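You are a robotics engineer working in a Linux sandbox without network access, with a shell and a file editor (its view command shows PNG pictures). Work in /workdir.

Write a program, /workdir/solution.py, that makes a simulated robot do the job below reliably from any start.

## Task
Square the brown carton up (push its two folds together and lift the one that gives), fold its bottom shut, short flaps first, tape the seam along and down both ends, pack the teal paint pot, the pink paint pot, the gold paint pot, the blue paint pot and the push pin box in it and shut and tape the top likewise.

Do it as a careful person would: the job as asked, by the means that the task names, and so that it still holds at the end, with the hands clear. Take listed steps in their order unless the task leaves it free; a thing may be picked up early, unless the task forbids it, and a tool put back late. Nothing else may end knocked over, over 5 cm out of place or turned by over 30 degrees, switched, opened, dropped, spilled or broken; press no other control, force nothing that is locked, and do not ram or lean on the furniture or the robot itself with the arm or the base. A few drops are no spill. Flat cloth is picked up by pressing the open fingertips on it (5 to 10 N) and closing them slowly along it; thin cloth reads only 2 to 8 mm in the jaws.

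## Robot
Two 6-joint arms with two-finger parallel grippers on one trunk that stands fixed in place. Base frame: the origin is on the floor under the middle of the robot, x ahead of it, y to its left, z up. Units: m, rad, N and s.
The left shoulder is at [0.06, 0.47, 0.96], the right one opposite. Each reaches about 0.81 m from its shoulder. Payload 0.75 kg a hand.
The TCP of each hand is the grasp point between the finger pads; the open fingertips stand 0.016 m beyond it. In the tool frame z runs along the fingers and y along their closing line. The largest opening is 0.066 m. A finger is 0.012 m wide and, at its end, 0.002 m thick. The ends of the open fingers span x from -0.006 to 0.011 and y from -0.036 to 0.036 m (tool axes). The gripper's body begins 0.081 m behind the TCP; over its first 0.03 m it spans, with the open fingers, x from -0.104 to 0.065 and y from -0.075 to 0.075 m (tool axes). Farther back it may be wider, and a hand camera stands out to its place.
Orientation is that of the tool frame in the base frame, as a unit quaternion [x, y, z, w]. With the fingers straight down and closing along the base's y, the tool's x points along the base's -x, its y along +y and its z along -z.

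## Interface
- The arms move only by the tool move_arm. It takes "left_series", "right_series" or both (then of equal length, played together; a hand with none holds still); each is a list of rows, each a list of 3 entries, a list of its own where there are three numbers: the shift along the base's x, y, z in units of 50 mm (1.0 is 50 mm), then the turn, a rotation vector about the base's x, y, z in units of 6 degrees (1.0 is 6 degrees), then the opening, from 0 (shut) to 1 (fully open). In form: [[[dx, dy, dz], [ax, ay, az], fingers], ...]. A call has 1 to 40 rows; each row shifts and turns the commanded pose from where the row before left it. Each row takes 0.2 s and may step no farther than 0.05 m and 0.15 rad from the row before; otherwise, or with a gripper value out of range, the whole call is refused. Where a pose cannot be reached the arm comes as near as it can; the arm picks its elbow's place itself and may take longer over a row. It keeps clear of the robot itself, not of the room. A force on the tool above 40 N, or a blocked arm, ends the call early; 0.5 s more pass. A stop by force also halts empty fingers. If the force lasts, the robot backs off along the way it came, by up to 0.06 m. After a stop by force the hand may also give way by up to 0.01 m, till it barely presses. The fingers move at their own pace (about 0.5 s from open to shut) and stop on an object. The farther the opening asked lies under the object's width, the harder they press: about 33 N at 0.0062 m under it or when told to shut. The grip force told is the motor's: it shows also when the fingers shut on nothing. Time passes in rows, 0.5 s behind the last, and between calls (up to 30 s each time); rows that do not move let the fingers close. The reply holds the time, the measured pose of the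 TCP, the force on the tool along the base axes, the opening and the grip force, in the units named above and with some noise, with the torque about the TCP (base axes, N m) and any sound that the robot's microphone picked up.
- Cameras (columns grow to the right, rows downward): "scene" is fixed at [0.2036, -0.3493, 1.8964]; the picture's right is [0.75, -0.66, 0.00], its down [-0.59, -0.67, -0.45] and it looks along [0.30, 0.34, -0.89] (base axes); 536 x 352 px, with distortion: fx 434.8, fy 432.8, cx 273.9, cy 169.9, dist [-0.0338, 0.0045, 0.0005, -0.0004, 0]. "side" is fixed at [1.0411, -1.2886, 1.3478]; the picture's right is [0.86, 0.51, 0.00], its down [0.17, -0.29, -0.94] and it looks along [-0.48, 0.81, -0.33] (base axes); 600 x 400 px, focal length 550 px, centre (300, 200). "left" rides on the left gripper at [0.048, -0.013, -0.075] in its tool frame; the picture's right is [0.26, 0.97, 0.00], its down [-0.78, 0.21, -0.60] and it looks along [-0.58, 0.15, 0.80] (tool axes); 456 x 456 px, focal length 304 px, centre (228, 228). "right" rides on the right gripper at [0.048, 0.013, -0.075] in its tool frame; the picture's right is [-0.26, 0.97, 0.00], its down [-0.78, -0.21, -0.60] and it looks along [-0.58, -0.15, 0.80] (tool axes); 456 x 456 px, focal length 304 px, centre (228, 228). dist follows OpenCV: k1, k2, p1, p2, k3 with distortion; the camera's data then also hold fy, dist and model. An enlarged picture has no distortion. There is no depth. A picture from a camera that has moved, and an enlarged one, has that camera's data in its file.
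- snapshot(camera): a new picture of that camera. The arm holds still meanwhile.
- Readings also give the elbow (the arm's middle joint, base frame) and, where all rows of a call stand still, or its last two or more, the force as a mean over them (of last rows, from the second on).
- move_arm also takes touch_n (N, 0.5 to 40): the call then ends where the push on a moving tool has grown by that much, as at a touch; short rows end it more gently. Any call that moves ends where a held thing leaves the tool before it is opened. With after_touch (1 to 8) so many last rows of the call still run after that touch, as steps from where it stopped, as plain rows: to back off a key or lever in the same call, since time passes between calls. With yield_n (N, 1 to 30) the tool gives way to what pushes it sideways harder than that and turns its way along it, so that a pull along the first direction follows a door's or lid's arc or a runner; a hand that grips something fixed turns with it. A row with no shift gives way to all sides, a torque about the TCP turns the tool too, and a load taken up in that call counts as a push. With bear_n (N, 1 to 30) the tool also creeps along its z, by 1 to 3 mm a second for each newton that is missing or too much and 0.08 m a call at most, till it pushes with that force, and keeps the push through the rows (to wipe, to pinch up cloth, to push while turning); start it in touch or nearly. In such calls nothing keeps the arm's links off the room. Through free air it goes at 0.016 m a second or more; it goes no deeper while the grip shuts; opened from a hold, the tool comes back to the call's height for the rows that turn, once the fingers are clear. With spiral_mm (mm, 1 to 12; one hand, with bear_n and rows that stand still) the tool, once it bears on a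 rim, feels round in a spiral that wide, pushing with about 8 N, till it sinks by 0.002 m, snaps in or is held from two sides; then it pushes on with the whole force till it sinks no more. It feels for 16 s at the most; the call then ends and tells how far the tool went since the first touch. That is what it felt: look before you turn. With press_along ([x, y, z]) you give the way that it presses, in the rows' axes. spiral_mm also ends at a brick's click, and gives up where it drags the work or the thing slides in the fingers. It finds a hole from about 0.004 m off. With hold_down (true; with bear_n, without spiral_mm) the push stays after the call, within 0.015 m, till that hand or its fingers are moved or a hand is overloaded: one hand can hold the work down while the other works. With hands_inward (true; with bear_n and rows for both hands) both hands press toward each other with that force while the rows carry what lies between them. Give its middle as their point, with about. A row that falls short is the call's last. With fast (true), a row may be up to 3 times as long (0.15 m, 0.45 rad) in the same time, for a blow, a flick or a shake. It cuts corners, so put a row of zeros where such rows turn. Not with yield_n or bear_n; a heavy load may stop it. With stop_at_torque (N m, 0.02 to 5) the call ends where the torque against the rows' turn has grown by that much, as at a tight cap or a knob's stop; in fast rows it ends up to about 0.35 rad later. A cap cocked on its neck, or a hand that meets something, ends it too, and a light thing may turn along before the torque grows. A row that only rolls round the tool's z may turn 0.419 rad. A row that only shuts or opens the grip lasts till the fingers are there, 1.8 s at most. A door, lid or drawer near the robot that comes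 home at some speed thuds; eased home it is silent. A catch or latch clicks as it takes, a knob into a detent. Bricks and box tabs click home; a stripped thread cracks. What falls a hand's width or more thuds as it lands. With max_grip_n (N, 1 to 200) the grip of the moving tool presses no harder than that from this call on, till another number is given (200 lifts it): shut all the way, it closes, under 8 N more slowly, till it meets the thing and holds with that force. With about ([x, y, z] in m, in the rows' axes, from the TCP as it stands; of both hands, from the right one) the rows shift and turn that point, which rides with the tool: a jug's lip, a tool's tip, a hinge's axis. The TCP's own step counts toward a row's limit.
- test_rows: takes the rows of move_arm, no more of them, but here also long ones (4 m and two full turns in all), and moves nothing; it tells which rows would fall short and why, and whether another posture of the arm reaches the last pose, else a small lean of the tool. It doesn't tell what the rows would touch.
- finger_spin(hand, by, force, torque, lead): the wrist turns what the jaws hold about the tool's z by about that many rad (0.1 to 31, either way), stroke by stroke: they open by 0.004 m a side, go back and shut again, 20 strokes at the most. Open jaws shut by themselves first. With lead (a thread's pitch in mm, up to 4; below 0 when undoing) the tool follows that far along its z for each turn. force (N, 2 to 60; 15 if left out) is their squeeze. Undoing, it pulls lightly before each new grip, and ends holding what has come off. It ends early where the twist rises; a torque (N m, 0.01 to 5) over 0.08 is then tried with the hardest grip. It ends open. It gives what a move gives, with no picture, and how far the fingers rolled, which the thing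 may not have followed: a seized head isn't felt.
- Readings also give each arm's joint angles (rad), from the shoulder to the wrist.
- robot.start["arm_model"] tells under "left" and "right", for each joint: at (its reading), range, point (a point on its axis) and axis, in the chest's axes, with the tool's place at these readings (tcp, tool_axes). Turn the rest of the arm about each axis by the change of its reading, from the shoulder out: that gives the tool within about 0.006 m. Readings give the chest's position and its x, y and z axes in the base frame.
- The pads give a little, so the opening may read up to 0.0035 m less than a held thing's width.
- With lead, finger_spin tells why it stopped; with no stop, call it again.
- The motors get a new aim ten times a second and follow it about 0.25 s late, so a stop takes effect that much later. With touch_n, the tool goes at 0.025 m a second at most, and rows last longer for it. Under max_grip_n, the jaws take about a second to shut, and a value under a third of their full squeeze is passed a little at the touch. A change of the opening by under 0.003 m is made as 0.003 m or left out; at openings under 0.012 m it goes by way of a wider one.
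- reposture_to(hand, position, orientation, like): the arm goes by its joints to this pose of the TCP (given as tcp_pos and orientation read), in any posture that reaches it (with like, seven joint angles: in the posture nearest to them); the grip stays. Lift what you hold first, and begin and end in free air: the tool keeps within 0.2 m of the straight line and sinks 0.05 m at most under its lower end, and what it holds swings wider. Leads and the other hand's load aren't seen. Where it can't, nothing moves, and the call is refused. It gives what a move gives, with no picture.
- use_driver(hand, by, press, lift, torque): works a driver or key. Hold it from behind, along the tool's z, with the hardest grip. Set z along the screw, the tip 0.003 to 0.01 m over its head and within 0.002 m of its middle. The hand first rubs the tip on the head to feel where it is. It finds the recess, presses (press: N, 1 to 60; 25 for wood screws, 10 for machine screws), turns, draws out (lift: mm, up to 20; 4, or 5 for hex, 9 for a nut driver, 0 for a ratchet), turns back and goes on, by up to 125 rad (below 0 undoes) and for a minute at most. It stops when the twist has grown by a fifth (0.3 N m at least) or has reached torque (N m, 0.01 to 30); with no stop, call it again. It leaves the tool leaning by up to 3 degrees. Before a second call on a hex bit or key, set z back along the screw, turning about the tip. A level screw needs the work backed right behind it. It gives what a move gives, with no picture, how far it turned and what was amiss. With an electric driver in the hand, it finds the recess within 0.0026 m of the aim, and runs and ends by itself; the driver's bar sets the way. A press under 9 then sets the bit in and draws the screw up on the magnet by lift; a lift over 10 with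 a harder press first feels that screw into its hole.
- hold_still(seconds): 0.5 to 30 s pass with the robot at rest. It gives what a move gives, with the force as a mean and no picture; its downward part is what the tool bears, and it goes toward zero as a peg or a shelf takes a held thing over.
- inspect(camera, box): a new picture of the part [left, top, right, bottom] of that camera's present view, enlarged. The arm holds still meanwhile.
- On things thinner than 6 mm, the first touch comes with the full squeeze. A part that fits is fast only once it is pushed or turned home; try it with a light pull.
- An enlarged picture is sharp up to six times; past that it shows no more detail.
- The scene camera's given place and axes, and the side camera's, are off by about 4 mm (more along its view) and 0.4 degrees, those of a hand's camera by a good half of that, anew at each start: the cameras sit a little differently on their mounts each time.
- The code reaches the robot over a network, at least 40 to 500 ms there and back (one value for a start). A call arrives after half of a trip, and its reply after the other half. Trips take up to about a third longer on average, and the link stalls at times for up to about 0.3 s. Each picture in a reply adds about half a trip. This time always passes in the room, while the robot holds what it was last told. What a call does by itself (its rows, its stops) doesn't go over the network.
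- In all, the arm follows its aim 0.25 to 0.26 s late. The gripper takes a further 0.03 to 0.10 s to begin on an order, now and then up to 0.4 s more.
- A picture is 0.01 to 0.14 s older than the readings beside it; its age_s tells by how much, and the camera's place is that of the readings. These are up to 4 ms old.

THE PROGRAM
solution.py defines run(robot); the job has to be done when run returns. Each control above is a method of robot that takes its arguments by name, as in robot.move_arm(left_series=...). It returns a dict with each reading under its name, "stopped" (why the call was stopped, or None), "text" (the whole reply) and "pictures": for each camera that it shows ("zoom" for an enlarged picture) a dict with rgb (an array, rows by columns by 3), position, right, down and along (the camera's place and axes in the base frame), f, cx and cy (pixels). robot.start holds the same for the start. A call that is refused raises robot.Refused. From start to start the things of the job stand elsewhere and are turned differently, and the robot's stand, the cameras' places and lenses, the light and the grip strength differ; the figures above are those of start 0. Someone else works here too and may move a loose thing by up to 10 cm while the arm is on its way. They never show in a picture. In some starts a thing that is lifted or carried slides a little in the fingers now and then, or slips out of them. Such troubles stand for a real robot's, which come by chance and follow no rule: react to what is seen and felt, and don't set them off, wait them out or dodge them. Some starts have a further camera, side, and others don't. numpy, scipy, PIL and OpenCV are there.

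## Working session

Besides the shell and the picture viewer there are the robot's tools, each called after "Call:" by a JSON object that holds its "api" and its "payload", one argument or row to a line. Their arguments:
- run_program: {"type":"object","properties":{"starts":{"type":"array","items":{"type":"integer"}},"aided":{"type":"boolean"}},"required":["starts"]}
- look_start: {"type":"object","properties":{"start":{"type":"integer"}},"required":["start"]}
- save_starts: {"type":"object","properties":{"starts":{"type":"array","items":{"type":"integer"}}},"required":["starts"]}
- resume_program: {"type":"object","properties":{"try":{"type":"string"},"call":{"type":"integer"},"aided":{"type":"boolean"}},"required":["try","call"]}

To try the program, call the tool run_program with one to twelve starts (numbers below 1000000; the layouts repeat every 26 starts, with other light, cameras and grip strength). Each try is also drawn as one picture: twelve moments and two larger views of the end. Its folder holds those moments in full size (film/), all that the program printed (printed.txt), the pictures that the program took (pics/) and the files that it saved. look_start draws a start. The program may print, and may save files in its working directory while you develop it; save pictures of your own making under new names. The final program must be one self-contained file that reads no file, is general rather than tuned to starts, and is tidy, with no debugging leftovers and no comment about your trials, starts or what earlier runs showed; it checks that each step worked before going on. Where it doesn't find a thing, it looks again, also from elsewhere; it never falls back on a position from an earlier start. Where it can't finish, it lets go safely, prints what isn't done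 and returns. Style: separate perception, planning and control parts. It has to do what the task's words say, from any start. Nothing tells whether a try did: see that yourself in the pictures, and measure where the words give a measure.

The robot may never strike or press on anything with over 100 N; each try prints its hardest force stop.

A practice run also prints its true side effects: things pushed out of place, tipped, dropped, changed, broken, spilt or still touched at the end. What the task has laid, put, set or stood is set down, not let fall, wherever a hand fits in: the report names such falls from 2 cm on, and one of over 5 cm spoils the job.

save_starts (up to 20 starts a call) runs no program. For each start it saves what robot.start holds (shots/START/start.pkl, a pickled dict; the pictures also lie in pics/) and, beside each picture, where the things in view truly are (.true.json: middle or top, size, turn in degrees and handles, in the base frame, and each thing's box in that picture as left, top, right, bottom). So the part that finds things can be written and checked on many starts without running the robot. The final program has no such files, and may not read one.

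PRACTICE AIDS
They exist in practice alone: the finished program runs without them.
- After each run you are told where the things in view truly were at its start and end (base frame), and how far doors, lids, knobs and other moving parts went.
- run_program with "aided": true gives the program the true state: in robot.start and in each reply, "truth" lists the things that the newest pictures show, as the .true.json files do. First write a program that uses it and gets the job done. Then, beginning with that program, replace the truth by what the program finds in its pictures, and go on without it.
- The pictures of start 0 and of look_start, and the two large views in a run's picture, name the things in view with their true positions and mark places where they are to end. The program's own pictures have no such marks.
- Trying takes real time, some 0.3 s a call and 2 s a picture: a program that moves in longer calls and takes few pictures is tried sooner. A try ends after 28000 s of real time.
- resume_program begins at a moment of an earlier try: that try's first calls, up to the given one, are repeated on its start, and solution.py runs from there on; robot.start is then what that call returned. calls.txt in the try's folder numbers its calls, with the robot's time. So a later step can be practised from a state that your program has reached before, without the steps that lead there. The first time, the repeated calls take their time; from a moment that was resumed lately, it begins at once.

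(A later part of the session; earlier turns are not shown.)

```bash
cd /workdir; ls; wc -l src/*.py; cat tools/b.sh; cat dev/t.py; ls runs | tail -20
```

```text
__pycache__
dev
old
pics
runs
shots
solution.py
src
start0
tools
view
   273 src/a_geometry.py
   161 src/b_things.py
   188 src/c_vision.py
   147 src/d_finding.py
   219 src/e_planning.py
   347 src/f_steps.py
   252 src/g_control.py
   248 src/h_worker.py
   134 src/i_items.py
   584 src/j_job.py
    15 src/k_run.py
  2568 total
#!/bin/bash
# build a development version: b.sh trialfile
cd /workdir; cat src/*.py dev/harness.py dev/$1.py > solution.py; python3 -m py_compile solution.py && python3 -m pyflakes solution.py 2>/dev/null | grep -v redefinition; true
RESUME=[('141_start57','bottom'),('138_start53','bottom'),('138_start55','bottom'),('138_start56','bottom'),('138_start59','bottom'),('138_start65','bottom')]
def trial(job):
    DRAW[0]=0; QUIET[0]=1
    all_steps(job,3,4)
138_start54
138_start55
138_start56
138_start57
138_start58
138_start59
138_start60
138_start62
138_start64
138_start65
139_start52
140_start64
141_start57
142_start52
143_start52
144_start52
145_start64
146_start57
147_start57
148_start57
```

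```bash
cd /workdir; cat src/j_job.py
```

```text
# ======================================================================================
# Control: the steps of the job
# ======================================================================================

CLAMP = 10.0
RELEASE_OPENING = 0.061
ALL_FLAPS = {(wall, end): 0.06 for wall in WALLS for end in (BOTTOM, TOP)}
BOTTOM_FLAPS = [(wall, BOTTOM) for wall in WALLS]


class Job(Handler):

    def __init__(self, robot):
        super().__init__(robot)
        self.gun_place, self.gun_left, self.gun_seen, self.taped = None, None, None, set()

    def make_room(self):
        start = self.carton.wall_frame("front")
        gap = start.gap_to(flat_carton(*FLAT_PLACE, self.world.table).wall_frame("front"))
        swept = [cuboid((-0.105, -0.01, -0.124), (0.255, 0.1, 0.124), frame=start.moved(gap * share)) for share in (0.1, 0.4, 0.7, 1)]
        self.clear_space(WORK_SPACE + swept)

    def lay_straight(self):
        """Slides the flat carton to where both hands get at its folds."""
        goal = flat_carton(*FLAT_PLACE, self.world.table)

        def slide():
            ways = self.approach(CARTON, lambda: self.plan_both(
                lambda hand: sliding_ways(self.carton, goal, hand), 0, ["table"], [CARTON]), 0)
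            self.rig.follow({arm: way[:1] for arm, way in ways.items()})
            self.rig.press({arm: -UP * 6 for arm in ways})
            self.rig.follow({arm: way[1:-1] for arm, way in ways.items()}, 0.008)
            self.rig.press({arm: NO_PUSH for arm in ways})
            self.rig.follow({arm: way[-1:] for arm, way in ways.items()})
            self.world.put(goal)
            self.look_again(CARTON, *self.arms)

        self.persist("laying the carton straight", lambda: self.carton.is_near(goal.pose, 0.02, rad(4)), slide)

    def open_out(self):
        """Pushes the two folds together and lifts the one that gives."""
        slants = itertools.cycle(np.radians((39, 34, 42)))

        def squeeze():
            self.lay_straight()
            slant = next(slants)
            ways = self.approach(CARTON, lambda: self.plan_both(
                lambda hand: [(0, fold_way(self.carton, hand, slant))], FOLD_OPENING, ["table"], [CARTON], EITHER_ROLL[:1]), FOLD_OPENING)
            flat, across = self.carton, self.carton.wall_frame("front").R[:, 0]
            self.rig.follow({arm: way[:1] for arm, way in ways.items()}, 0.012)
            self.rig.follow({arm: way[1:2] for arm, way in ways.items()}, 0.004, pushes={arm: -UP * 2 for arm in ways})
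            self.rig.press({self.left: -UP * 7})
            went = level(self.rig.bear({self.right: -across * 5 - UP * 2})[self.right])
            self.rig.press({self.left: across * 9 - UP * 7, self.right: -across * 9 - UP})
            ways[self.right] = [pose.shifted(went) for pose in ways[self.right]]
            for reached, corner in enumerate(SQUARING[1:], 2):
                force = np.interp(corner, (rad(16), rad(42)), (15, 3))
                self.rig.follow({arm: [way[reached]] for arm, way in ways.items()}, 0.005,
                                pushes={self.left: across * force - UP * 7, self.right: -across * force})
                if rad(20) < corner < rad(50) and not -0.016 < self.rig.spread() < 0.007:
                    break
            self.rig.wait(2)
            self.rig.follow({arm: way[reached:0:-1][:5] for arm, way in ways.items()}, pushes={arm: NO_PUSH for arm in ways})
            self.rig.follow({self.left: [self.left.target.shifted(UP * 0.03 - across * 0.03)],
                             self.right: [self.right.target.shifted(UP * 0.01 + across * 0.05)]})
            self.world.put(flat.changed(corner=rad(32)))
            self.look_again(CARTON, *self.arms, corner=0.15, or_else=[flat])

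        self.persist("opening the carton out", lambda: self.carton.corner > rad(22), squeeze, 5)

    def stand_up(self):
        """Lifts the carton by its upper bottom flap and stands it on its open top."""
        def lift():
            self.park(self.left)
            pinch, lifted, over, landing, end, clear = self.approach(CARTON, lambda: {
                self.right: self.plan(self.right, raising_ways(self.carton), RAISE_OPENING, without=[CARTON])}, RAISE_OPENING)[self.right]
            lying = self.carton
            self.rig.follow({self.right: [pinch]})
            self.right.opening = 0
            self.rig.follow({self.right: [pinch, lifted]}, 0.03)
            self.rig.wait(3)
            self.rig.follow({self.right: [over]})
            self.rig.follow({self.right: [landing, end]}, 0.006)
            self.rig.grip({self.right: PINCH_OPENING})
            self.rig.follow({self.right: [clear]})
            self.world.put(standing_carton(*STAND_PLACE, self.world.table, HUNG_CORNER))
            self.look_again(CARTON, self.right, corner=0.2, flaps=ALL_FLAPS, or_else=[lying])

        self.persist("standing the carton up", lambda: self.carton.pose.R[2, 2] > 0.9, lift)

    def steer(self, walls, place, bends=()):
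        """Takes the carton by two opposite upright flaps, bends it to some corner angles and carries it to a place."""
        def plan():
            cartons = carried(self.carton, place, bends)
            return self.plan_both(lambda hand: steering_ways(cartons, wall_for(cartons[-1], walls, hand)), PINCH_OPENING, without=[CARTON])

        ways = self.approach(CARTON, plan, PINCH_OPENING, corner=0.05, flaps=ALL_FLAPS)
        self.rig.follow({arm: way[:1] for arm, way in ways.items()})
        self.rig.grip({arm: 0 for arm in ways})
        self.rig.follow({arm: way[1:-1] for arm, way in ways.items()}, 0.012, 0.06)
        self.rig.grip({arm: PINCH_OPENING for arm in ways})
        self.rig.follow({arm: way[-1:] for arm, way in ways.items()})
        pinched = [(wall, self.carton.upper_end) for wall in walls]
        self.world.put(carried(self.carton, place, bends)[-1].changed(flaps={flap: 0.6 * self.carton.flaps[flap] for flap in pinched}))
        self.look_again(CARTON, *self.arms, corner=0.12, flaps={**ALL_FLAPS, **dict.fromkeys(pinched, 0.12)})

    def clamp(self, paths):
        """Clamps the carton between the hands and leads it through the first row of states from `paths()` that they can follow."""
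        def plan():
            for states[:] in paths():
                with contextlib.suppress(NoWay):
                    return self.plan_both(lambda hand: clamping_ways(states, wall_for(states[0], LONG_WALLS, hand)), FULL_OPENING, without=[CARTON])
            raise NoWay("the hands cannot get at the carton's walls")

        def squeeze(carton, down=0):
            return {arm: carton.wall_frame(wall_for(states[0], LONG_WALLS, arm.hand)).R[:, 1] * CLAMP - UP * down for arm in self.arms}

        states = []
        ways = self.approach(CARTON, plan, FULL_OPENING, corner=0.02)
        self.rig.follow({arm: way[:1] for arm, way in ways.items()}, 0.008)
        self.rig.follow({arm: way[1:2] for arm, way in ways.items()}, 0.002, pushes=squeeze(states[0]))
        for i, carton in enumerate(states[1:], 2):
            self.rig.follow({arm: [way[i]] for arm, way in ways.items()}, 0.01, 0.07, squeeze(carton, 2 * (carton is states[-1])))
            if self.rig.spread() < -0.02:
                raise Trouble("the carton is no longer between the hands")
        self.rig.press({arm: NO_PUSH for arm in ways})
        self.rig.follow({arm: way[-1:] for arm, way in ways.items()})
        self.world.put(states[-1])
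        self.look_again(CARTON, *self.arms, corner=0.03, flaps={(wall, self.carton.upper_end): 0.1 for wall in WALLS})

    def bring_to(self, place, within=0.015):
        """Brings the carton to a place (x, y, yaw), unless it is there: by its upper long flaps while these stand up."""
        def there():
            pose = self.carton.pose
            return np.linalg.norm(pose.p[:2] - place[:2]) < within and abs(wrap(2 * (pose.yaw - place[2]))) / 2 < within * 5

        def move():
            if max(self.upper_flaps(LONG_WALLS)) < COVERING:
                self.steer(LONG_WALLS, place)
            else:
                self.clamp(lambda: (slid_to(self.carton.slid(0, 0, skew), place) for skew in np.radians((0, 6, 12, 18, 26))))

        self.persist("moving the carton", there, move)

    def bend_square(self):
        """Bends the standing carton past square, so that it keeps its shape, by a pair of flaps that stand up."""
        def bend():
            walls = SHORT_WALLS if max(self.upper_flaps(SHORT_WALLS)) < rad(45) else LONG_WALLS
            self.steer(walls, FOLD_PLACE, np.radians((151 if self.carton.corner < np.pi / 2 else 70, 90)))

        self.persist("bending the carton square", lambda: abs(self.carton.corner - np.pi / 2) < rad(8), bend)

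    def square_up(self):
        self.make_room()
        self.open_out()
        self.stand_up()
        self.bend_square()

    # Folding

    def push_flaps(self, ways, pushes, steps):
        """Drives hands through some steps of their ways, each pushing along its own row of directions."""
        for i in steps:
            lag = self.rig.drive({arm: ways[arm][i] for arm in pushes}, {arm: pushes[arm][i] for arm in pushes}, 12)
            if lag > 0.009:
                raise Trouble("the flaps jam")

    def let_spring(self, ways, farthest):
        """Takes the hands back along their ways, and sees how far the flaps, which were bent so far, have sprung back."""
        self.rig.press({arm: NO_PUSH for arm in ways})
        count = min(map(len, ways.values())) * 2 // 3
        self.rig.follow({arm: way[::-1][:count] + [way[-count].shifted(UP * 0.07)] for arm, way in ways.items()})
        end = self.carton.upper_end
        self.world.put(self.carton.changed(flaps={(wall, end): sprung_back(angle) for wall, angle in farthest.items()}))
        self.look_again(CARTON, *self.arms, corner=0.03, flaps={(wall, end): 0.25 for wall in WALLS})

    def fold_pair(self, walls, farthest, opening=0):
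        """Pushes two opposite upper flaps at once, inward or outward as far as an angle."""
        moving = [(wall, self.carton.upper_end) for wall in walls]
        angles = folding_angles(self.carton, walls, farthest)
        ways = self.approach(CARTON, lambda: self.plan_both(
            lambda hand: folding_ways(self.carton, wall_for(self.carton, walls, hand), angles, opening), opening, walls, moving),
            opening, corner=0.03, flaps={flap: 0.1 for flap in moving})
        self.rig.follow({arm: way[:1] for arm, way in ways.items()}, 0.012)
        pushes = {arm: folding_pushes(self.carton, wall_for(self.carton, walls, arm.hand), angles, 0.2) for arm in ways}
        self.push_flaps(ways, pushes, range(1, len(angles)))
        self.let_spring(ways, {wall: farthest for wall in walls})

    def press_shut(self, arm, bracing=None):
        """Pushes the long flap on a hand's side shut and holds it. Gives that way. The other hand may brace the carton."""
        wall, other = wall_for(self.carton, LONG_WALLS, arm.hand), self.rig.other(arm)
        flap, angles = (wall, self.carton.upper_end), folding_angles(self.carton, [wall], np.pi / 2)
        way = self.approach(CARTON, lambda: {arm: self.plan(
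            arm, folding_ways(self.carton, wall, angles), 0, WALLS, [(each, flap[1]) for each in SHORT_WALLS + (wall,)], other.balls)},
            0, flaps={flap: 0.2})[arm]
        self.rig.follow({arm: way[:1]}, 0.012)
        pushes = {arm: folding_pushes(self.carton, wall, angles, 0.6)}
        if bracing is not None:
            pushes[other] = [bracing] * len(way)
        self.push_flaps({arm: way, other: [other.target] * len(way)}, pushes, range(1, len(way)))
        self.rig.press({**dict.fromkeys(pushes, NO_PUSH), arm: -UP * 12}, 6)
        self.world.put(self.carton.changed(flaps={flap: np.pi / 2}))
        return way

    def fold_long_flaps(self):
        """The left hand rolls one long flap over while the right holds the short ones down, and then shuts the other."""
        end, left, right = self.carton.upper_end, self.left, self.right
        first, second = (wall_for(self.carton, LONG_WALLS, hand) for hand in HANDS)
        moving = [(wall, end) for wall in SHORT_WALLS + (first,)]

        def plan():
            angles = np.linspace(self.carton.flaps[first, end], ROLLED, 7)
            return self.plan_both(lambda hand: rolling_ways(self.carton, first, angles) if hand == "left"
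                                  else holding_ways(self.carton, second, len(angles)), (ROLL_OPENING, FULL_OPENING), SHORT_WALLS, moving)

        ways = self.approach(CARTON, plan, (ROLL_OPENING, FULL_OPENING), corner=0.03, flaps={(wall, end): 0.1 for wall in WALLS})
        self.rig.follow({left: ways[left][:1]}, 0.012)
        self.rig.grip({left: 0})
        self.rig.drive({right: ways[right][0]}, {right: -UP}, 8)
        self.rig.follow({left: ways[left][1:-1]}, 0.006)
        self.rig.follow({right: ways[right][-1:]}, pushes={right: NO_PUSH})
        self.world.put(self.carton.changed(flaps={**dict.fromkeys(moving, rad(88)), (first, end): ROLLED}))
        shutting = self.press_shut(right, self.carton.wall_frame(first).R[:, 1])
        self.rig.grip({left: ROLL_OPENING / 2})
        self.rig.follow({left: ways[left][-1:]})
        self.world.put(self.carton.changed(flaps={(first, end): sprung_back(ROLLED)}))
        return {right: shutting}

    def fold_shut(self):
        """Folds the upper flaps, the short ones first. Over the packed things these cannot be bent as far.

        While the carton can still shear, the pads start them off: on the slippery backs of the fingers it would collapse.
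        """
        def short_flaps():
            self.bend_square()
            self.bring_to(FOLD_PLACE)
            if not self.taped and min(self.upper_flaps(SHORT_WALLS)) < rad(25):
                self.fold_pair(SHORT_WALLS, rad(60), PINCH_OPENING)
            self.fold_pair(SHORT_WALLS, rad(128 if self.world.packed else 142))

        def long_flaps():
            self.bring_to(WORK_PLACE)
            angles = dict(zip(self.arms, self.upper_flaps(wall_for(self.carton, LONG_WALLS, hand) for hand in HANDS)))
            ways = self.fold_long_flaps() if max(angles.values()) < COVERING else {}
            for arm in sorted(set(self.arms) - set(ways), key=angles.get, reverse=True):
                ways[arm] = self.press_shut(arm)
            self.let_spring(ways, dict.fromkeys(LONG_WALLS, np.pi / 2))

        self.clear_space(WORK_SPACE)
        self.persist("folding the short flaps", lambda: min(self.upper_flaps(SHORT_WALLS)) > rad(64)
                     or max(self.upper_flaps(LONG_WALLS)) > COVERING, short_flaps)
        self.persist("folding the long flaps", lambda: min(self.upper_flaps(LONG_WALLS)) > FOLDED, long_flaps)

    def turn_over(self):
        """Rolls the carton over in the air and sets it down on its bottom."""
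        def paths():
            for skew, sense in itertools.product(np.radians((6, 12, 0, 18)), (1, -1)):
                yield overturned(self.carton.slid(0, 0, skew), self.world.table, sense)
< truncated lines 261-293 >
...lf.plan(arm, grasp_ways(self.world[name], lean), FULL_OPENING, ["table"], [name], rolls=(roll,))}
            raise NoWay(f"the {name} cannot be taken as it has to be")

        def lower():
            return {arm: self.plan(arm, packing_ways(self.carton, name, arm.hold), RELEASE_OPENING, ["table"], BOTTOM_FLAPS, least=0.001, rolls=AS_GIVEN)}

        try:
            grip, = self.approach(name, pick, FULL_OPENING)[arm]
        except NoWay:
            return self.shift_item(name, WORK_SPACE + self.world[name].boxes())
        self.take(arm, name, grip)
        self.rig.follow({arm: [grip.shifted(UP * 0.06)]})
        arm.check_hold()
        self.travel(arm, lower()[arm][0])
        self.look_at_load(arm)
        down, = self.approach(CARTON, lower, 0, flaps={(wall, TOP): 0.04 for wall in WALLS})[arm]
        above = arm.target
        try:
            self.rig.follow({arm: [above.moved(above.gap_to(down) * 0.7)]})
            self.rig.settle(arm)
            self.rig.follow({arm: [down]}, 0.008, pushes={arm: -UP * 1.5})
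            if arm.pose.p[2] - down.p[2] > 0.012:
                raise Trouble(f"the {name} does not reach the carton's floor")
            self.release(arm, RELEASE_OPENING, self.carton.floor.p[2])
        finally:
            self.rig.follow({arm: [above]}, pushes={arm: NO_PUSH})
        self.look_inside(arm, name)

    def nudge(self, name):
        pot = self.world[name]
        arm = self.left if pot.pose.p[1] < self.carton.pose.p[1] else self.right
        self.park(self.rig.other(arm))
        start, end, above = self.approach(CARTON, lambda: {arm: self.plan(
            arm, nudging_ways(self.carton, self.world[name]), 0, ["table", name], BOTTOM_FLAPS, least=0)}, 0)[arm]
        try:
            self.rig.follow({arm: [start]})
            self.rig.settle(arm)
            self.rig.grip({arm: FULL_OPENING})
            self.rig.follow({arm: [end]}, 0.005, pushes={arm: unit(end.p - start.p)})
        finally:
            arm.opening = 0.04
            self.rig.follow({arm: [start, above]}, pushes={arm: NO_PUSH})
        along = self.carton.floor.inverse()(self.world[name].pose.p)[0]
        self.world.put(self.world[name].slid(*self.carton.floor.R[:2, 0] * (math.copysign(POT_CORNER, along) - along), 0))
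        self.look_inside(arm, name)

    def open_wide(self):
        """Sees to it that the carton stands at its place for packing, with its long flaps bent outward."""
        self.bring_to(PACK_PLACE, 0.03)
        self.persist("bending the long flaps outward", lambda: max(self.upper_flaps(LONG_WALLS)) < rad(-14),
                     lambda: self.fold_pair(LONG_WALLS, rad(-47)))

    def pack(self):
        def put_in():
            self.open_wide()
            self.put_in(name)

        for name in ITEMS:
            self.persist(f"packing the {name}", lambda: self.carton.holds(self.world[name]), put_in, 5)
            self.world.packed.add(name)
            if name in POTS:
                self.persist(f"pushing the {name} into its corner", lambda: abs(self.carton.floor.inverse()(
                    self.world[name].pose.p)[0]) > POT_CORNER - 0.009, lambda: self.nudge(name))

    # Taping

    def take_gun(self):
        """Grips the gun's handle lightly, so that the gun swings nose down as it is raised, and then firmly."""
        arm = self.right
        way = self.approach(GUN, lambda: {arm: self.plan(
            arm, raising_gun_ways(self.world[GUN]), GUN_OPENING, ["table"], [GUN], rolls=AS_GIVEN)}, GUN_OPENING)[arm]
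        lying = self.world[GUN].pose
        if self.gun_place is None or self.gun_left is not None and np.linalg.norm(lying.p - self.gun_left) > 0.025:
            self.gun_place = lying
        self.gun_left = None
        self.rig.follow({arm: [way[0].shifted(UP * 0.009)]}, 0.012)
        for opening in (0.038, 0.03, 0.03):
            self.rig.grip({arm: opening})
            self.rig.touch_down(arm)
            self.rig.grip({arm: 0}, 30)
            if arm.width < DEEP_GRIP:
                break
        if not (fits_in(GUN, arm.width) and arm.width < DEEP_GRIP):
            raise Trouble("the fingers did not shut deep round the gun's handle")
        way = [pose.shifted(UP * (arm.pose.p[2] - way[0].p[2])) for pose in way]
        self.rig.grip({arm: 0}, 10)
        self.rig.follow({arm: way[1:-1]}, 0.012, pushes={arm: UP * 2})
        self.rig.grip({arm: 0})
        arm.take_up(GUN, GUN_HOLD)
        self.rig.follow({arm: way[-1:]}, 0.012, pushes={arm: NO_PUSH})
        self.gun_seen = GUN_HOLD
        self.track_gun(0.004)

    def track_gun(self, sliding=0.0007):
        """Follows how the gun rocks and swivels in the right hand's fingers, with that hand's own camera."""
        arm = self.right
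        arm.check_hold()
        gun = Thing(GUN, arm.pose @ self.gun_seen)
        gun, fit = measure([self.rig.hand_view(arm)], gun, [], gun.slips_in(arm.pose, sliding, 0.06, 0.07))
        if fit.matched > 15:
            seen = arm.pose.inverse() @ gun.pose
            arm.take_up(GUN, seen @ self.gun_seen.inverse() @ arm.hold)
            self.gun_seen = seen

    def look_at_gun(self, *views):
        """Measures the held gun from outside, with the scene camera and in some further views, which allows for the arm's errors."""
        arm = self.right
        arm.check_hold()
        gun = Thing(GUN, arm.pose @ arm.hold)
        views = [view for view in views if view] + [self.rig.scene_view(gun.pose((0.03, 0, 0)), 0.22)]
        gun, fit = measure_held(views, gun, arm.pose, self.around())
        if fit.matched > 18 and fit.share > 0.45:
            arm.take_up(GUN, arm.pose.inverse() @ gun.pose)

    def watch_gun(self, place):
        """Keeps up with the gun at a place of the seam. From the near edge on, the hand's camera has the laid tape behind it."""
        if place < Seam.FLAT:
            self.track_gun()
        else:
            self.look_at_gun()

    def put_back(self, arm):
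        """Sets the gun's nose down where it lay and lets it swing flat."""
        if arm.held != GUN:
            return super().put_back(arm)

        def plan():
            way = best_way(self.room(arm, touching=["table"]).carrying(NO_LOAD), lowering_gun_ways(self.gun_place, arm.hold), arm.goal, rolls=AS_GIVEN)
            if way is None:
                raise Trouble("the gun cannot be put back")
            return way

        self.look_at_gun()
        self.travel(arm, plan()[0])
        self.look_at_gun()
        way = plan()
        self.travel(arm, way[0])
        self.rig.follow({arm: way[1:2]}, 0.008)
        arm.check_hold()
        arm.unload()
        self.rig.grip({arm: 0}, 10)
        self.rig.follow({arm: way[2:-1]}, 0.012)
        self.rig.grip({arm: GUN_OPENING})
        self.rig.follow({arm: way[-1:]})
        self.world.put(Thing(GUN, self.gun_place))
        self.gun_left = self.look_again(GUN, arm).pose.p

    def gun_balls(self, seam, places):
        """The balls that the right arm and the gun fill at some places of the seam."""
        arm = self.right
        q = arm.linkage.joints([seam.gun_at(place) @ arm.hold.inverse() for place in places])
        if not attainable(q):
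            raise Trouble("the gun cannot be led along the seam")
        middles, radii = arm.linkage.balls(q, arm.width, arm.load)
        return middles.reshape(-1, 3), np.tile(radii, len(q))

    def lead_gun(self, seam, place, off, step, push=NO_PUSH):
        """Takes the roller to a place. On the near end the hand does not turn after the gun, which would only give way further."""
        arm, gun = self.right, seam.gun_at(place, off)
        axes = gun.R @ arm.hold.R.T if place < Seam.WALL else arm.target.R
        self.rig.follow({arm: [Pose(gun(ROLLER) - axes @ arm.contact, axes)]}, step, pushes={arm: push})

    def hover(self, seam, places):
        """Lifts the roller and leads it by some places, just clear of the carton, while the gun springs back or sinks."""
        for place in (places[0], *places):
            self.lead_gun(seam, place, 0.008, 0.006)
            self.watch_gun(place)

    def roll_tape(self, seam, start, end):
        """Presses the roller on a face of the carton and draws it along, step by step from where it is found to be.

        What the cameras miss of the gun's hold is corrected by where the face lies. On the near end the gun
        may jump in the fingers; the roller is then lifted and set on the seam again.
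        """
        arm, pull, aside, place = self.right, 1.0, 0.0, start
        (origin, outward, onward), across = seam.at(start), seam.frame.R[:, 1]
        self.lead_gun(seam, start, 0, 0.003, seam.push(start))
        pressed = arm.pose.p
        for _ in range(int((end - start) / 0.008) + 6):
            self.watch_gun(place)
            gone = arm.pose(arm.contact) - origin
            arm.take_up(GUN, arm.hold.shifted(-outward @ arm.pose.R * (gone @ outward)))
            if (pressed - arm.pose.p) @ outward > 0.03:
                raise Trouble("the carton gives way under the roller")
            if place > Seam.WALL and abs(gone @ across) > 0.007:
                self.lead_gun(seam, place, 0.014, 0.006)
                self.lead_gun(seam, place, 0, 0.003, seam.push(start))
                continue
            place = max(place, start + gone @ onward)
            if place > end - 0.004:
                return
            self.lead_gun(seam, min(place + 0.016, end), 0, 0.008, onward * pull + across * aside + seam.push(start))
            pull = np.clip(pull + 0.4 * arm.missing(onward)[1], 0, 6)
            aside = np.clip(aside + 0.4 * arm.missing(across)[1], -2.5, 2.5)
        raise Trouble("the gun sticks")

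    def look_along(self, seam):
        """Measures the hanging gun with the left hand's camera, which looks along the seam."""
        roll = self.right.pose(self.right.hold((0.07, 0, 0)))
        view = self.glance(self.left, roll, 0.3, 0.15, leaning(seam.frame.R[:, 0], rad(65)))
        self.track_gun()
        if view is not None:
            view.wobble = 0.015
        self.look_at_gun(view)

    def tape_stroke(self):
        """Holds the flaps shut with the left hand and draws the tape up the far end, along the seam and down the near end."""
        left, right, end = self.left, self.right, self.carton.upper_end
        flaps = [(wall, end) for wall in WALLS]
        seam = Seam(self.carton)
        self.travel(right, seam.gun_at(Seam.START, 0.045).shifted(UP * 0.02) @ right.hold.inverse())
        self.look_along(seam)
        astride = self.approach(CARTON, lambda: {left: self.plan(
            left, astride_ways(Seam(self.carton)), FULL_OPENING, WALLS, flaps, self.gun_balls(Seam(self.carton), (Seam.START, -0.12, Seam.CAUGHT)))},
            FULL_OPENING, flaps={(wall, end): 0.1 for wall in LONG_WALLS})[left]
        if min(self.upper_flaps(LONG_WALLS)) < FOLDED - rad(3) or np.linalg.norm(Seam(self.carton).frame.p - seam.frame.p) > 0.015:
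            raise Trouble("the carton does not stand ready for taping")
        self.rig.follow({left: astride}, 0.008, pushes={left: -UP * 8})
        self.rig.press({left: -UP * HOLD_DOWN})
        self.world.put(self.carton.changed(flaps=dict.fromkeys(flaps, np.pi / 2)))
        self.glimpse(CARTON, left, corner=0.02)
        seam = Seam(self.carton)
        self.hover(seam, [Seam.START - 0.008])
        self.roll_tape(seam, Seam.START, -Seam.WALL - 0.006)
        self.hover(seam, np.linspace(-Seam.WALL, Seam.LANDING, 6))
        self.roll_tape(seam, Seam.LANDING, Seam.CAUGHT)

        self.rig.press({left: NO_PUSH})
        self.rig.follow({left: [backed(left.target, 0.04)]})
        self.look_along(seam)
        way = self.plan(left, side_hold_ways(seam), 0, WALLS, flaps, self.gun_balls(seam, (*np.linspace(Seam.CAUGHT, Seam.TIP, 5), Seam.FLAT, Seam.END)))
        self.travel(left, way[0], 0)
        self.rig.follow({left: way[1:]}, 0.008)
        self.rig.press({left: -UP * HOLD_DOWN})
        self.glimpse(CARTON, left)
        seam = Seam(self.carton)
        self.hover(seam, [Seam.CAUGHT])
        self.roll_tape(seam, Seam.CAUGHT, Seam.TIP)
        self.hover(seam, [*np.linspace(Seam.TIP, Seam.FLAT, 5), Seam.FLAT + Seam.BEND / 2, Seam.DOWN])
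        self.roll_tape(seam, Seam.DOWN, Seam.END)
        self.lead_gun(seam, Seam.END, 0.012, 0.004)
        self.rig.follow({right: [pose @ right.hold.inverse() for pose in seam.parting()]}, 0.012)
        self.rig.press({left: NO_PUSH})
        self.rig.follow({left: way[:1]})

    def tape_holds(self, arm):
        """Looks with a hand's camera at whether the tape lies along its half of the seam and down that end."""
        frame, side = Seam(self.carton).frame, -1 if arm is self.left else 1
        points = frame([(side * x, 0, 0) for x in np.arange(0, 0.1, 0.01)] + [(side * Seam.FLAT, 0, -z) for z in np.arange(0.015, 0.036, 0.004)])
        shown = tape_shown(self.rig.scene_view(frame.p, 0.2), points, frame.R[:, 1]) & (frame.p[2] - points[:, 2] < 0.005)
        for seed in range(3):
            view = self.glance(arm, frame((side * 0.09, 0, -0.02)), 0.3, 0.1 + 0.1 * seed, leaning(-side * frame.R[:, 0], rad(50)), seed)
            if view is not None:
                shown |= tape_shown(view, points, frame.R[:, 1])
            if shown.all():
                break
        return shown.all()

    def tape(self):
        """Tapes the upper seam and puts the gun back."""
        end = self.carton.upper_end

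        def attempt():
            self.fold_shut()
            self.bring_to(WORK_PLACE, 0.025)
            self.persist("taking the gun", lambda: self.right.held == GUN, self.take_gun, 4)
            self.tape_stroke()
            self.put_back(self.right)
            self.park()
            self.look_again(CARTON, flaps={(wall, end): 0.1 for wall in LONG_WALLS})
            for arm in self.arms:
                if min(self.upper_flaps(LONG_WALLS)) < rad(80) or not self.tape_holds(arm):
                    raise Trouble("the tape does not lie all along the seam and down both ends")
                self.park(arm)
            self.taped.add(end)

        self.persist("taping the seam", lambda: end in self.taped, attempt)

    def tidy_up(self):
        """Sees to it that the gun lies where it was found, and takes the hands away."""
        def replace():
            self.take_gun()
            self.put_back(self.right)

        self.persist("putting the gun back", lambda: self.world[GUN].is_near(self.gun_place, 0.038, rad(24)), replace)
        self.park()

    def steps(self):
        return [("finding the things", self.survey), ("squaring the carton up", self.square_up),
                ("folding the bottom shut", self.fold_shut), ("taping the bottom", self.tape),
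                ("turning the carton over", self.turn_over), ("packing", self.pack),
                ("folding the top shut", self.fold_shut), ("taping the top", self.tape), ("tidying up", self.tidy_up)]
```

```bash
cd /workdir; sed -n 255,296p src/j_job.py; grep -n "class Seam" -A75 src/f_steps.py
```

```text
    def turn_over(self):
        """Rolls the carton over in the air and sets it down on its bottom."""
        def paths():
            for skew, sense in itertools.product(np.radians((6, 12, 0, 18)), (1, -1)):
                yield overturned(self.carton.slid(0, 0, skew), self.world.table, sense)

        def roll_over():
            self.bring_to(WORK_PLACE, 0.05)
            self.clamp(paths)

        self.clear_space(WORK_SPACE)
        self.persist("turning the carton over", lambda: self.carton.upper_end == TOP, roll_over)

    # Packing

    def packing_room(self, arm, opening, *touching):
        return self.room(arm, opening, ("table",) + touching, BOTTOM_FLAPS)

    def packing_grips(self, arm, name):
        """The leans and rolls of the tool with which a thing goes into the carton easily, best first."""
        thing, options = self.world[name], []
        for lean, roll in itertools.product(np.radians((14, 20) if name == PINS else (26, 32)), EITHER_ROLL):
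            hold = (grasp(thing, lean, thing.pose.yaw + np.pi / 2) @ roll).inverse() @ thing.pose
            room = self.packing_room(arm, RELEASE_OPENING, name).carrying(filling(thing.changed(hold).boxes()))
            options += [(score, lean, roll) for score, _ in ranked_ways(room, packing_ways(self.carton, name, hold), None, 0.002, AS_GIVEN, 1)]
        if not options:
            raise Trouble(f"there is no room for the {name}")
        return [option[1:] for option in sorted(options, key=lambda option: -option[0])]

    def put_in(self, name):
        arm = self.arm_for(name)
        self.park(self.rig.other(arm))
        grips = self.packing_grips(arm, name)

        def pick():
            for lean, roll in grips:
                with contextlib.suppress(NoWay):
                    return {arm: self.plan(arm, grasp_ways(self.world[name], lean), FULL_OPENING, ["table"], [name], rolls=(roll,))}
            raise NoWay(f"the {name} cannot be taken as it has to be")

        def lower():
295:class Seam:
296-    """The roller's way over the shut carton. A place on it is the length rolled from the middle toward the near end."""
297-
298-    FLAT = HALF_LENGTH + BOARD
299-    BEND = ROLLER_RADIUS * np.pi / 2
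300-    WALL = FLAT + BEND
301-    START, LANDING, CAUGHT, TIP, DOWN, END = -WALL - 0.055, 0.024 - FLAT, -0.05, FLAT - 0.015, WALL + 0.007, WALL + 0.048
302-
303-    def __init__(self, carton):
304-        yaw = WORK_PLACE[2] + wrap(2 * (carton.pose.yaw - WORK_PLACE[2])) / 2
305-        self.frame = Pose.on_level(*carton.pose.p + UP * (LONG_HINGE + BOARD / 2), yaw)
306-
307-    def at(self, place):
308-        """The roller's middle, the way out of the carton and the way onward."""
309-        far, beyond = -np.sign(place), abs(place) - self.FLAT
310-        angle = far * np.clip(beyond / ROLLER_RADIUS, 0, np.pi / 2)
311-        outward, onward = vec(math.sin(angle), 0, math.cos(angle)), vec(-math.cos(angle), 0, math.sin(angle))
312-        touch = vec(far * min(abs(place), self.FLAT), 0, -max(beyond - self.BEND, 0))
313-        return self.frame(touch + outward * ROLLER_RADIUS), self.frame.R @ outward, self.frame.R @ onward
314-
315-    def push(self, place):
316-        """The roller's push on the carton. It is lighter on the near end, where it pries the gun in the fingers."""
317-        return self.at(place)[1] * (-7.5 if place < self.FLAT else -5.0)
318-
319-    def gun_at(self, place, off=0.0, pitch=None):
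320-        """The gun's pose, so far off the carton. It hangs nose down as far as the near edge, where it is tipped back."""
321-        if pitch is None:
322-            pitch = rad(np.interp(place, (-0.12, self.TIP, self.FLAT), (0, -8, -66)))
323-        middle, outward, _ = self.at(place)
324-        axes = self.frame.R @ turn_about(1, pitch) @ np.array([(0, 1, 0), (0, 0, -1), (-1, 0, 0)])
325-        return Pose(middle + outward * off - axes @ ROLLER, axes)
326-
327-    def parting(self):
328-        """The gun's poses as it is tipped up and drawn away from the end of the tape, till that parts."""
329-        return [self.gun_at(self.END, 0.008 + 0.115 * share, rad(-66 + 45 * share)).shifted(UP * 0.05 * share)
330-                for share in np.linspace(0.125, 1, 8)]
331-
332-
333-def astride_ways(seam):
334-    """Ways for the open fingers to press both long flaps shut near the near end."""
335-    along, across, _ = seam.frame.R.T
336-    for lean, spot in itertools.product((25, 32, 18), (0.055, 0.065, 0.075)):
337-        down = fingertips(seam.frame((-spot, 0, 0)), tool_axes(leaning(along, rad(lean)), across))
338-        yield abs(lean - 25) / 40 + spot * 15, [down.shifted(UP * 0.075), down]
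339-
340-
341-def side_hold_ways(seam):
342-    """Ways for the shut fingers to hold the carton down beside the tape."""
343-    along, across, _ = seam.frame.R.T
344-    for lean, skew, roll in itertools.product((40, 48, 32), (25, 0, 45), degrees(0, 180, 30)):
345-        toward = along * math.sin(rad(skew)) - across * math.cos(rad(skew))
346-        down = fingertips(seam.frame((0, 0.06, 0.002)), tool_axes(leaning(toward, rad(lean)), along) @ turn_about(2, roll))
347-        yield abs(lean - 40) / 40 + abs(skew - 25) / 80, [down.shifted(UP * 0.05), down]
```

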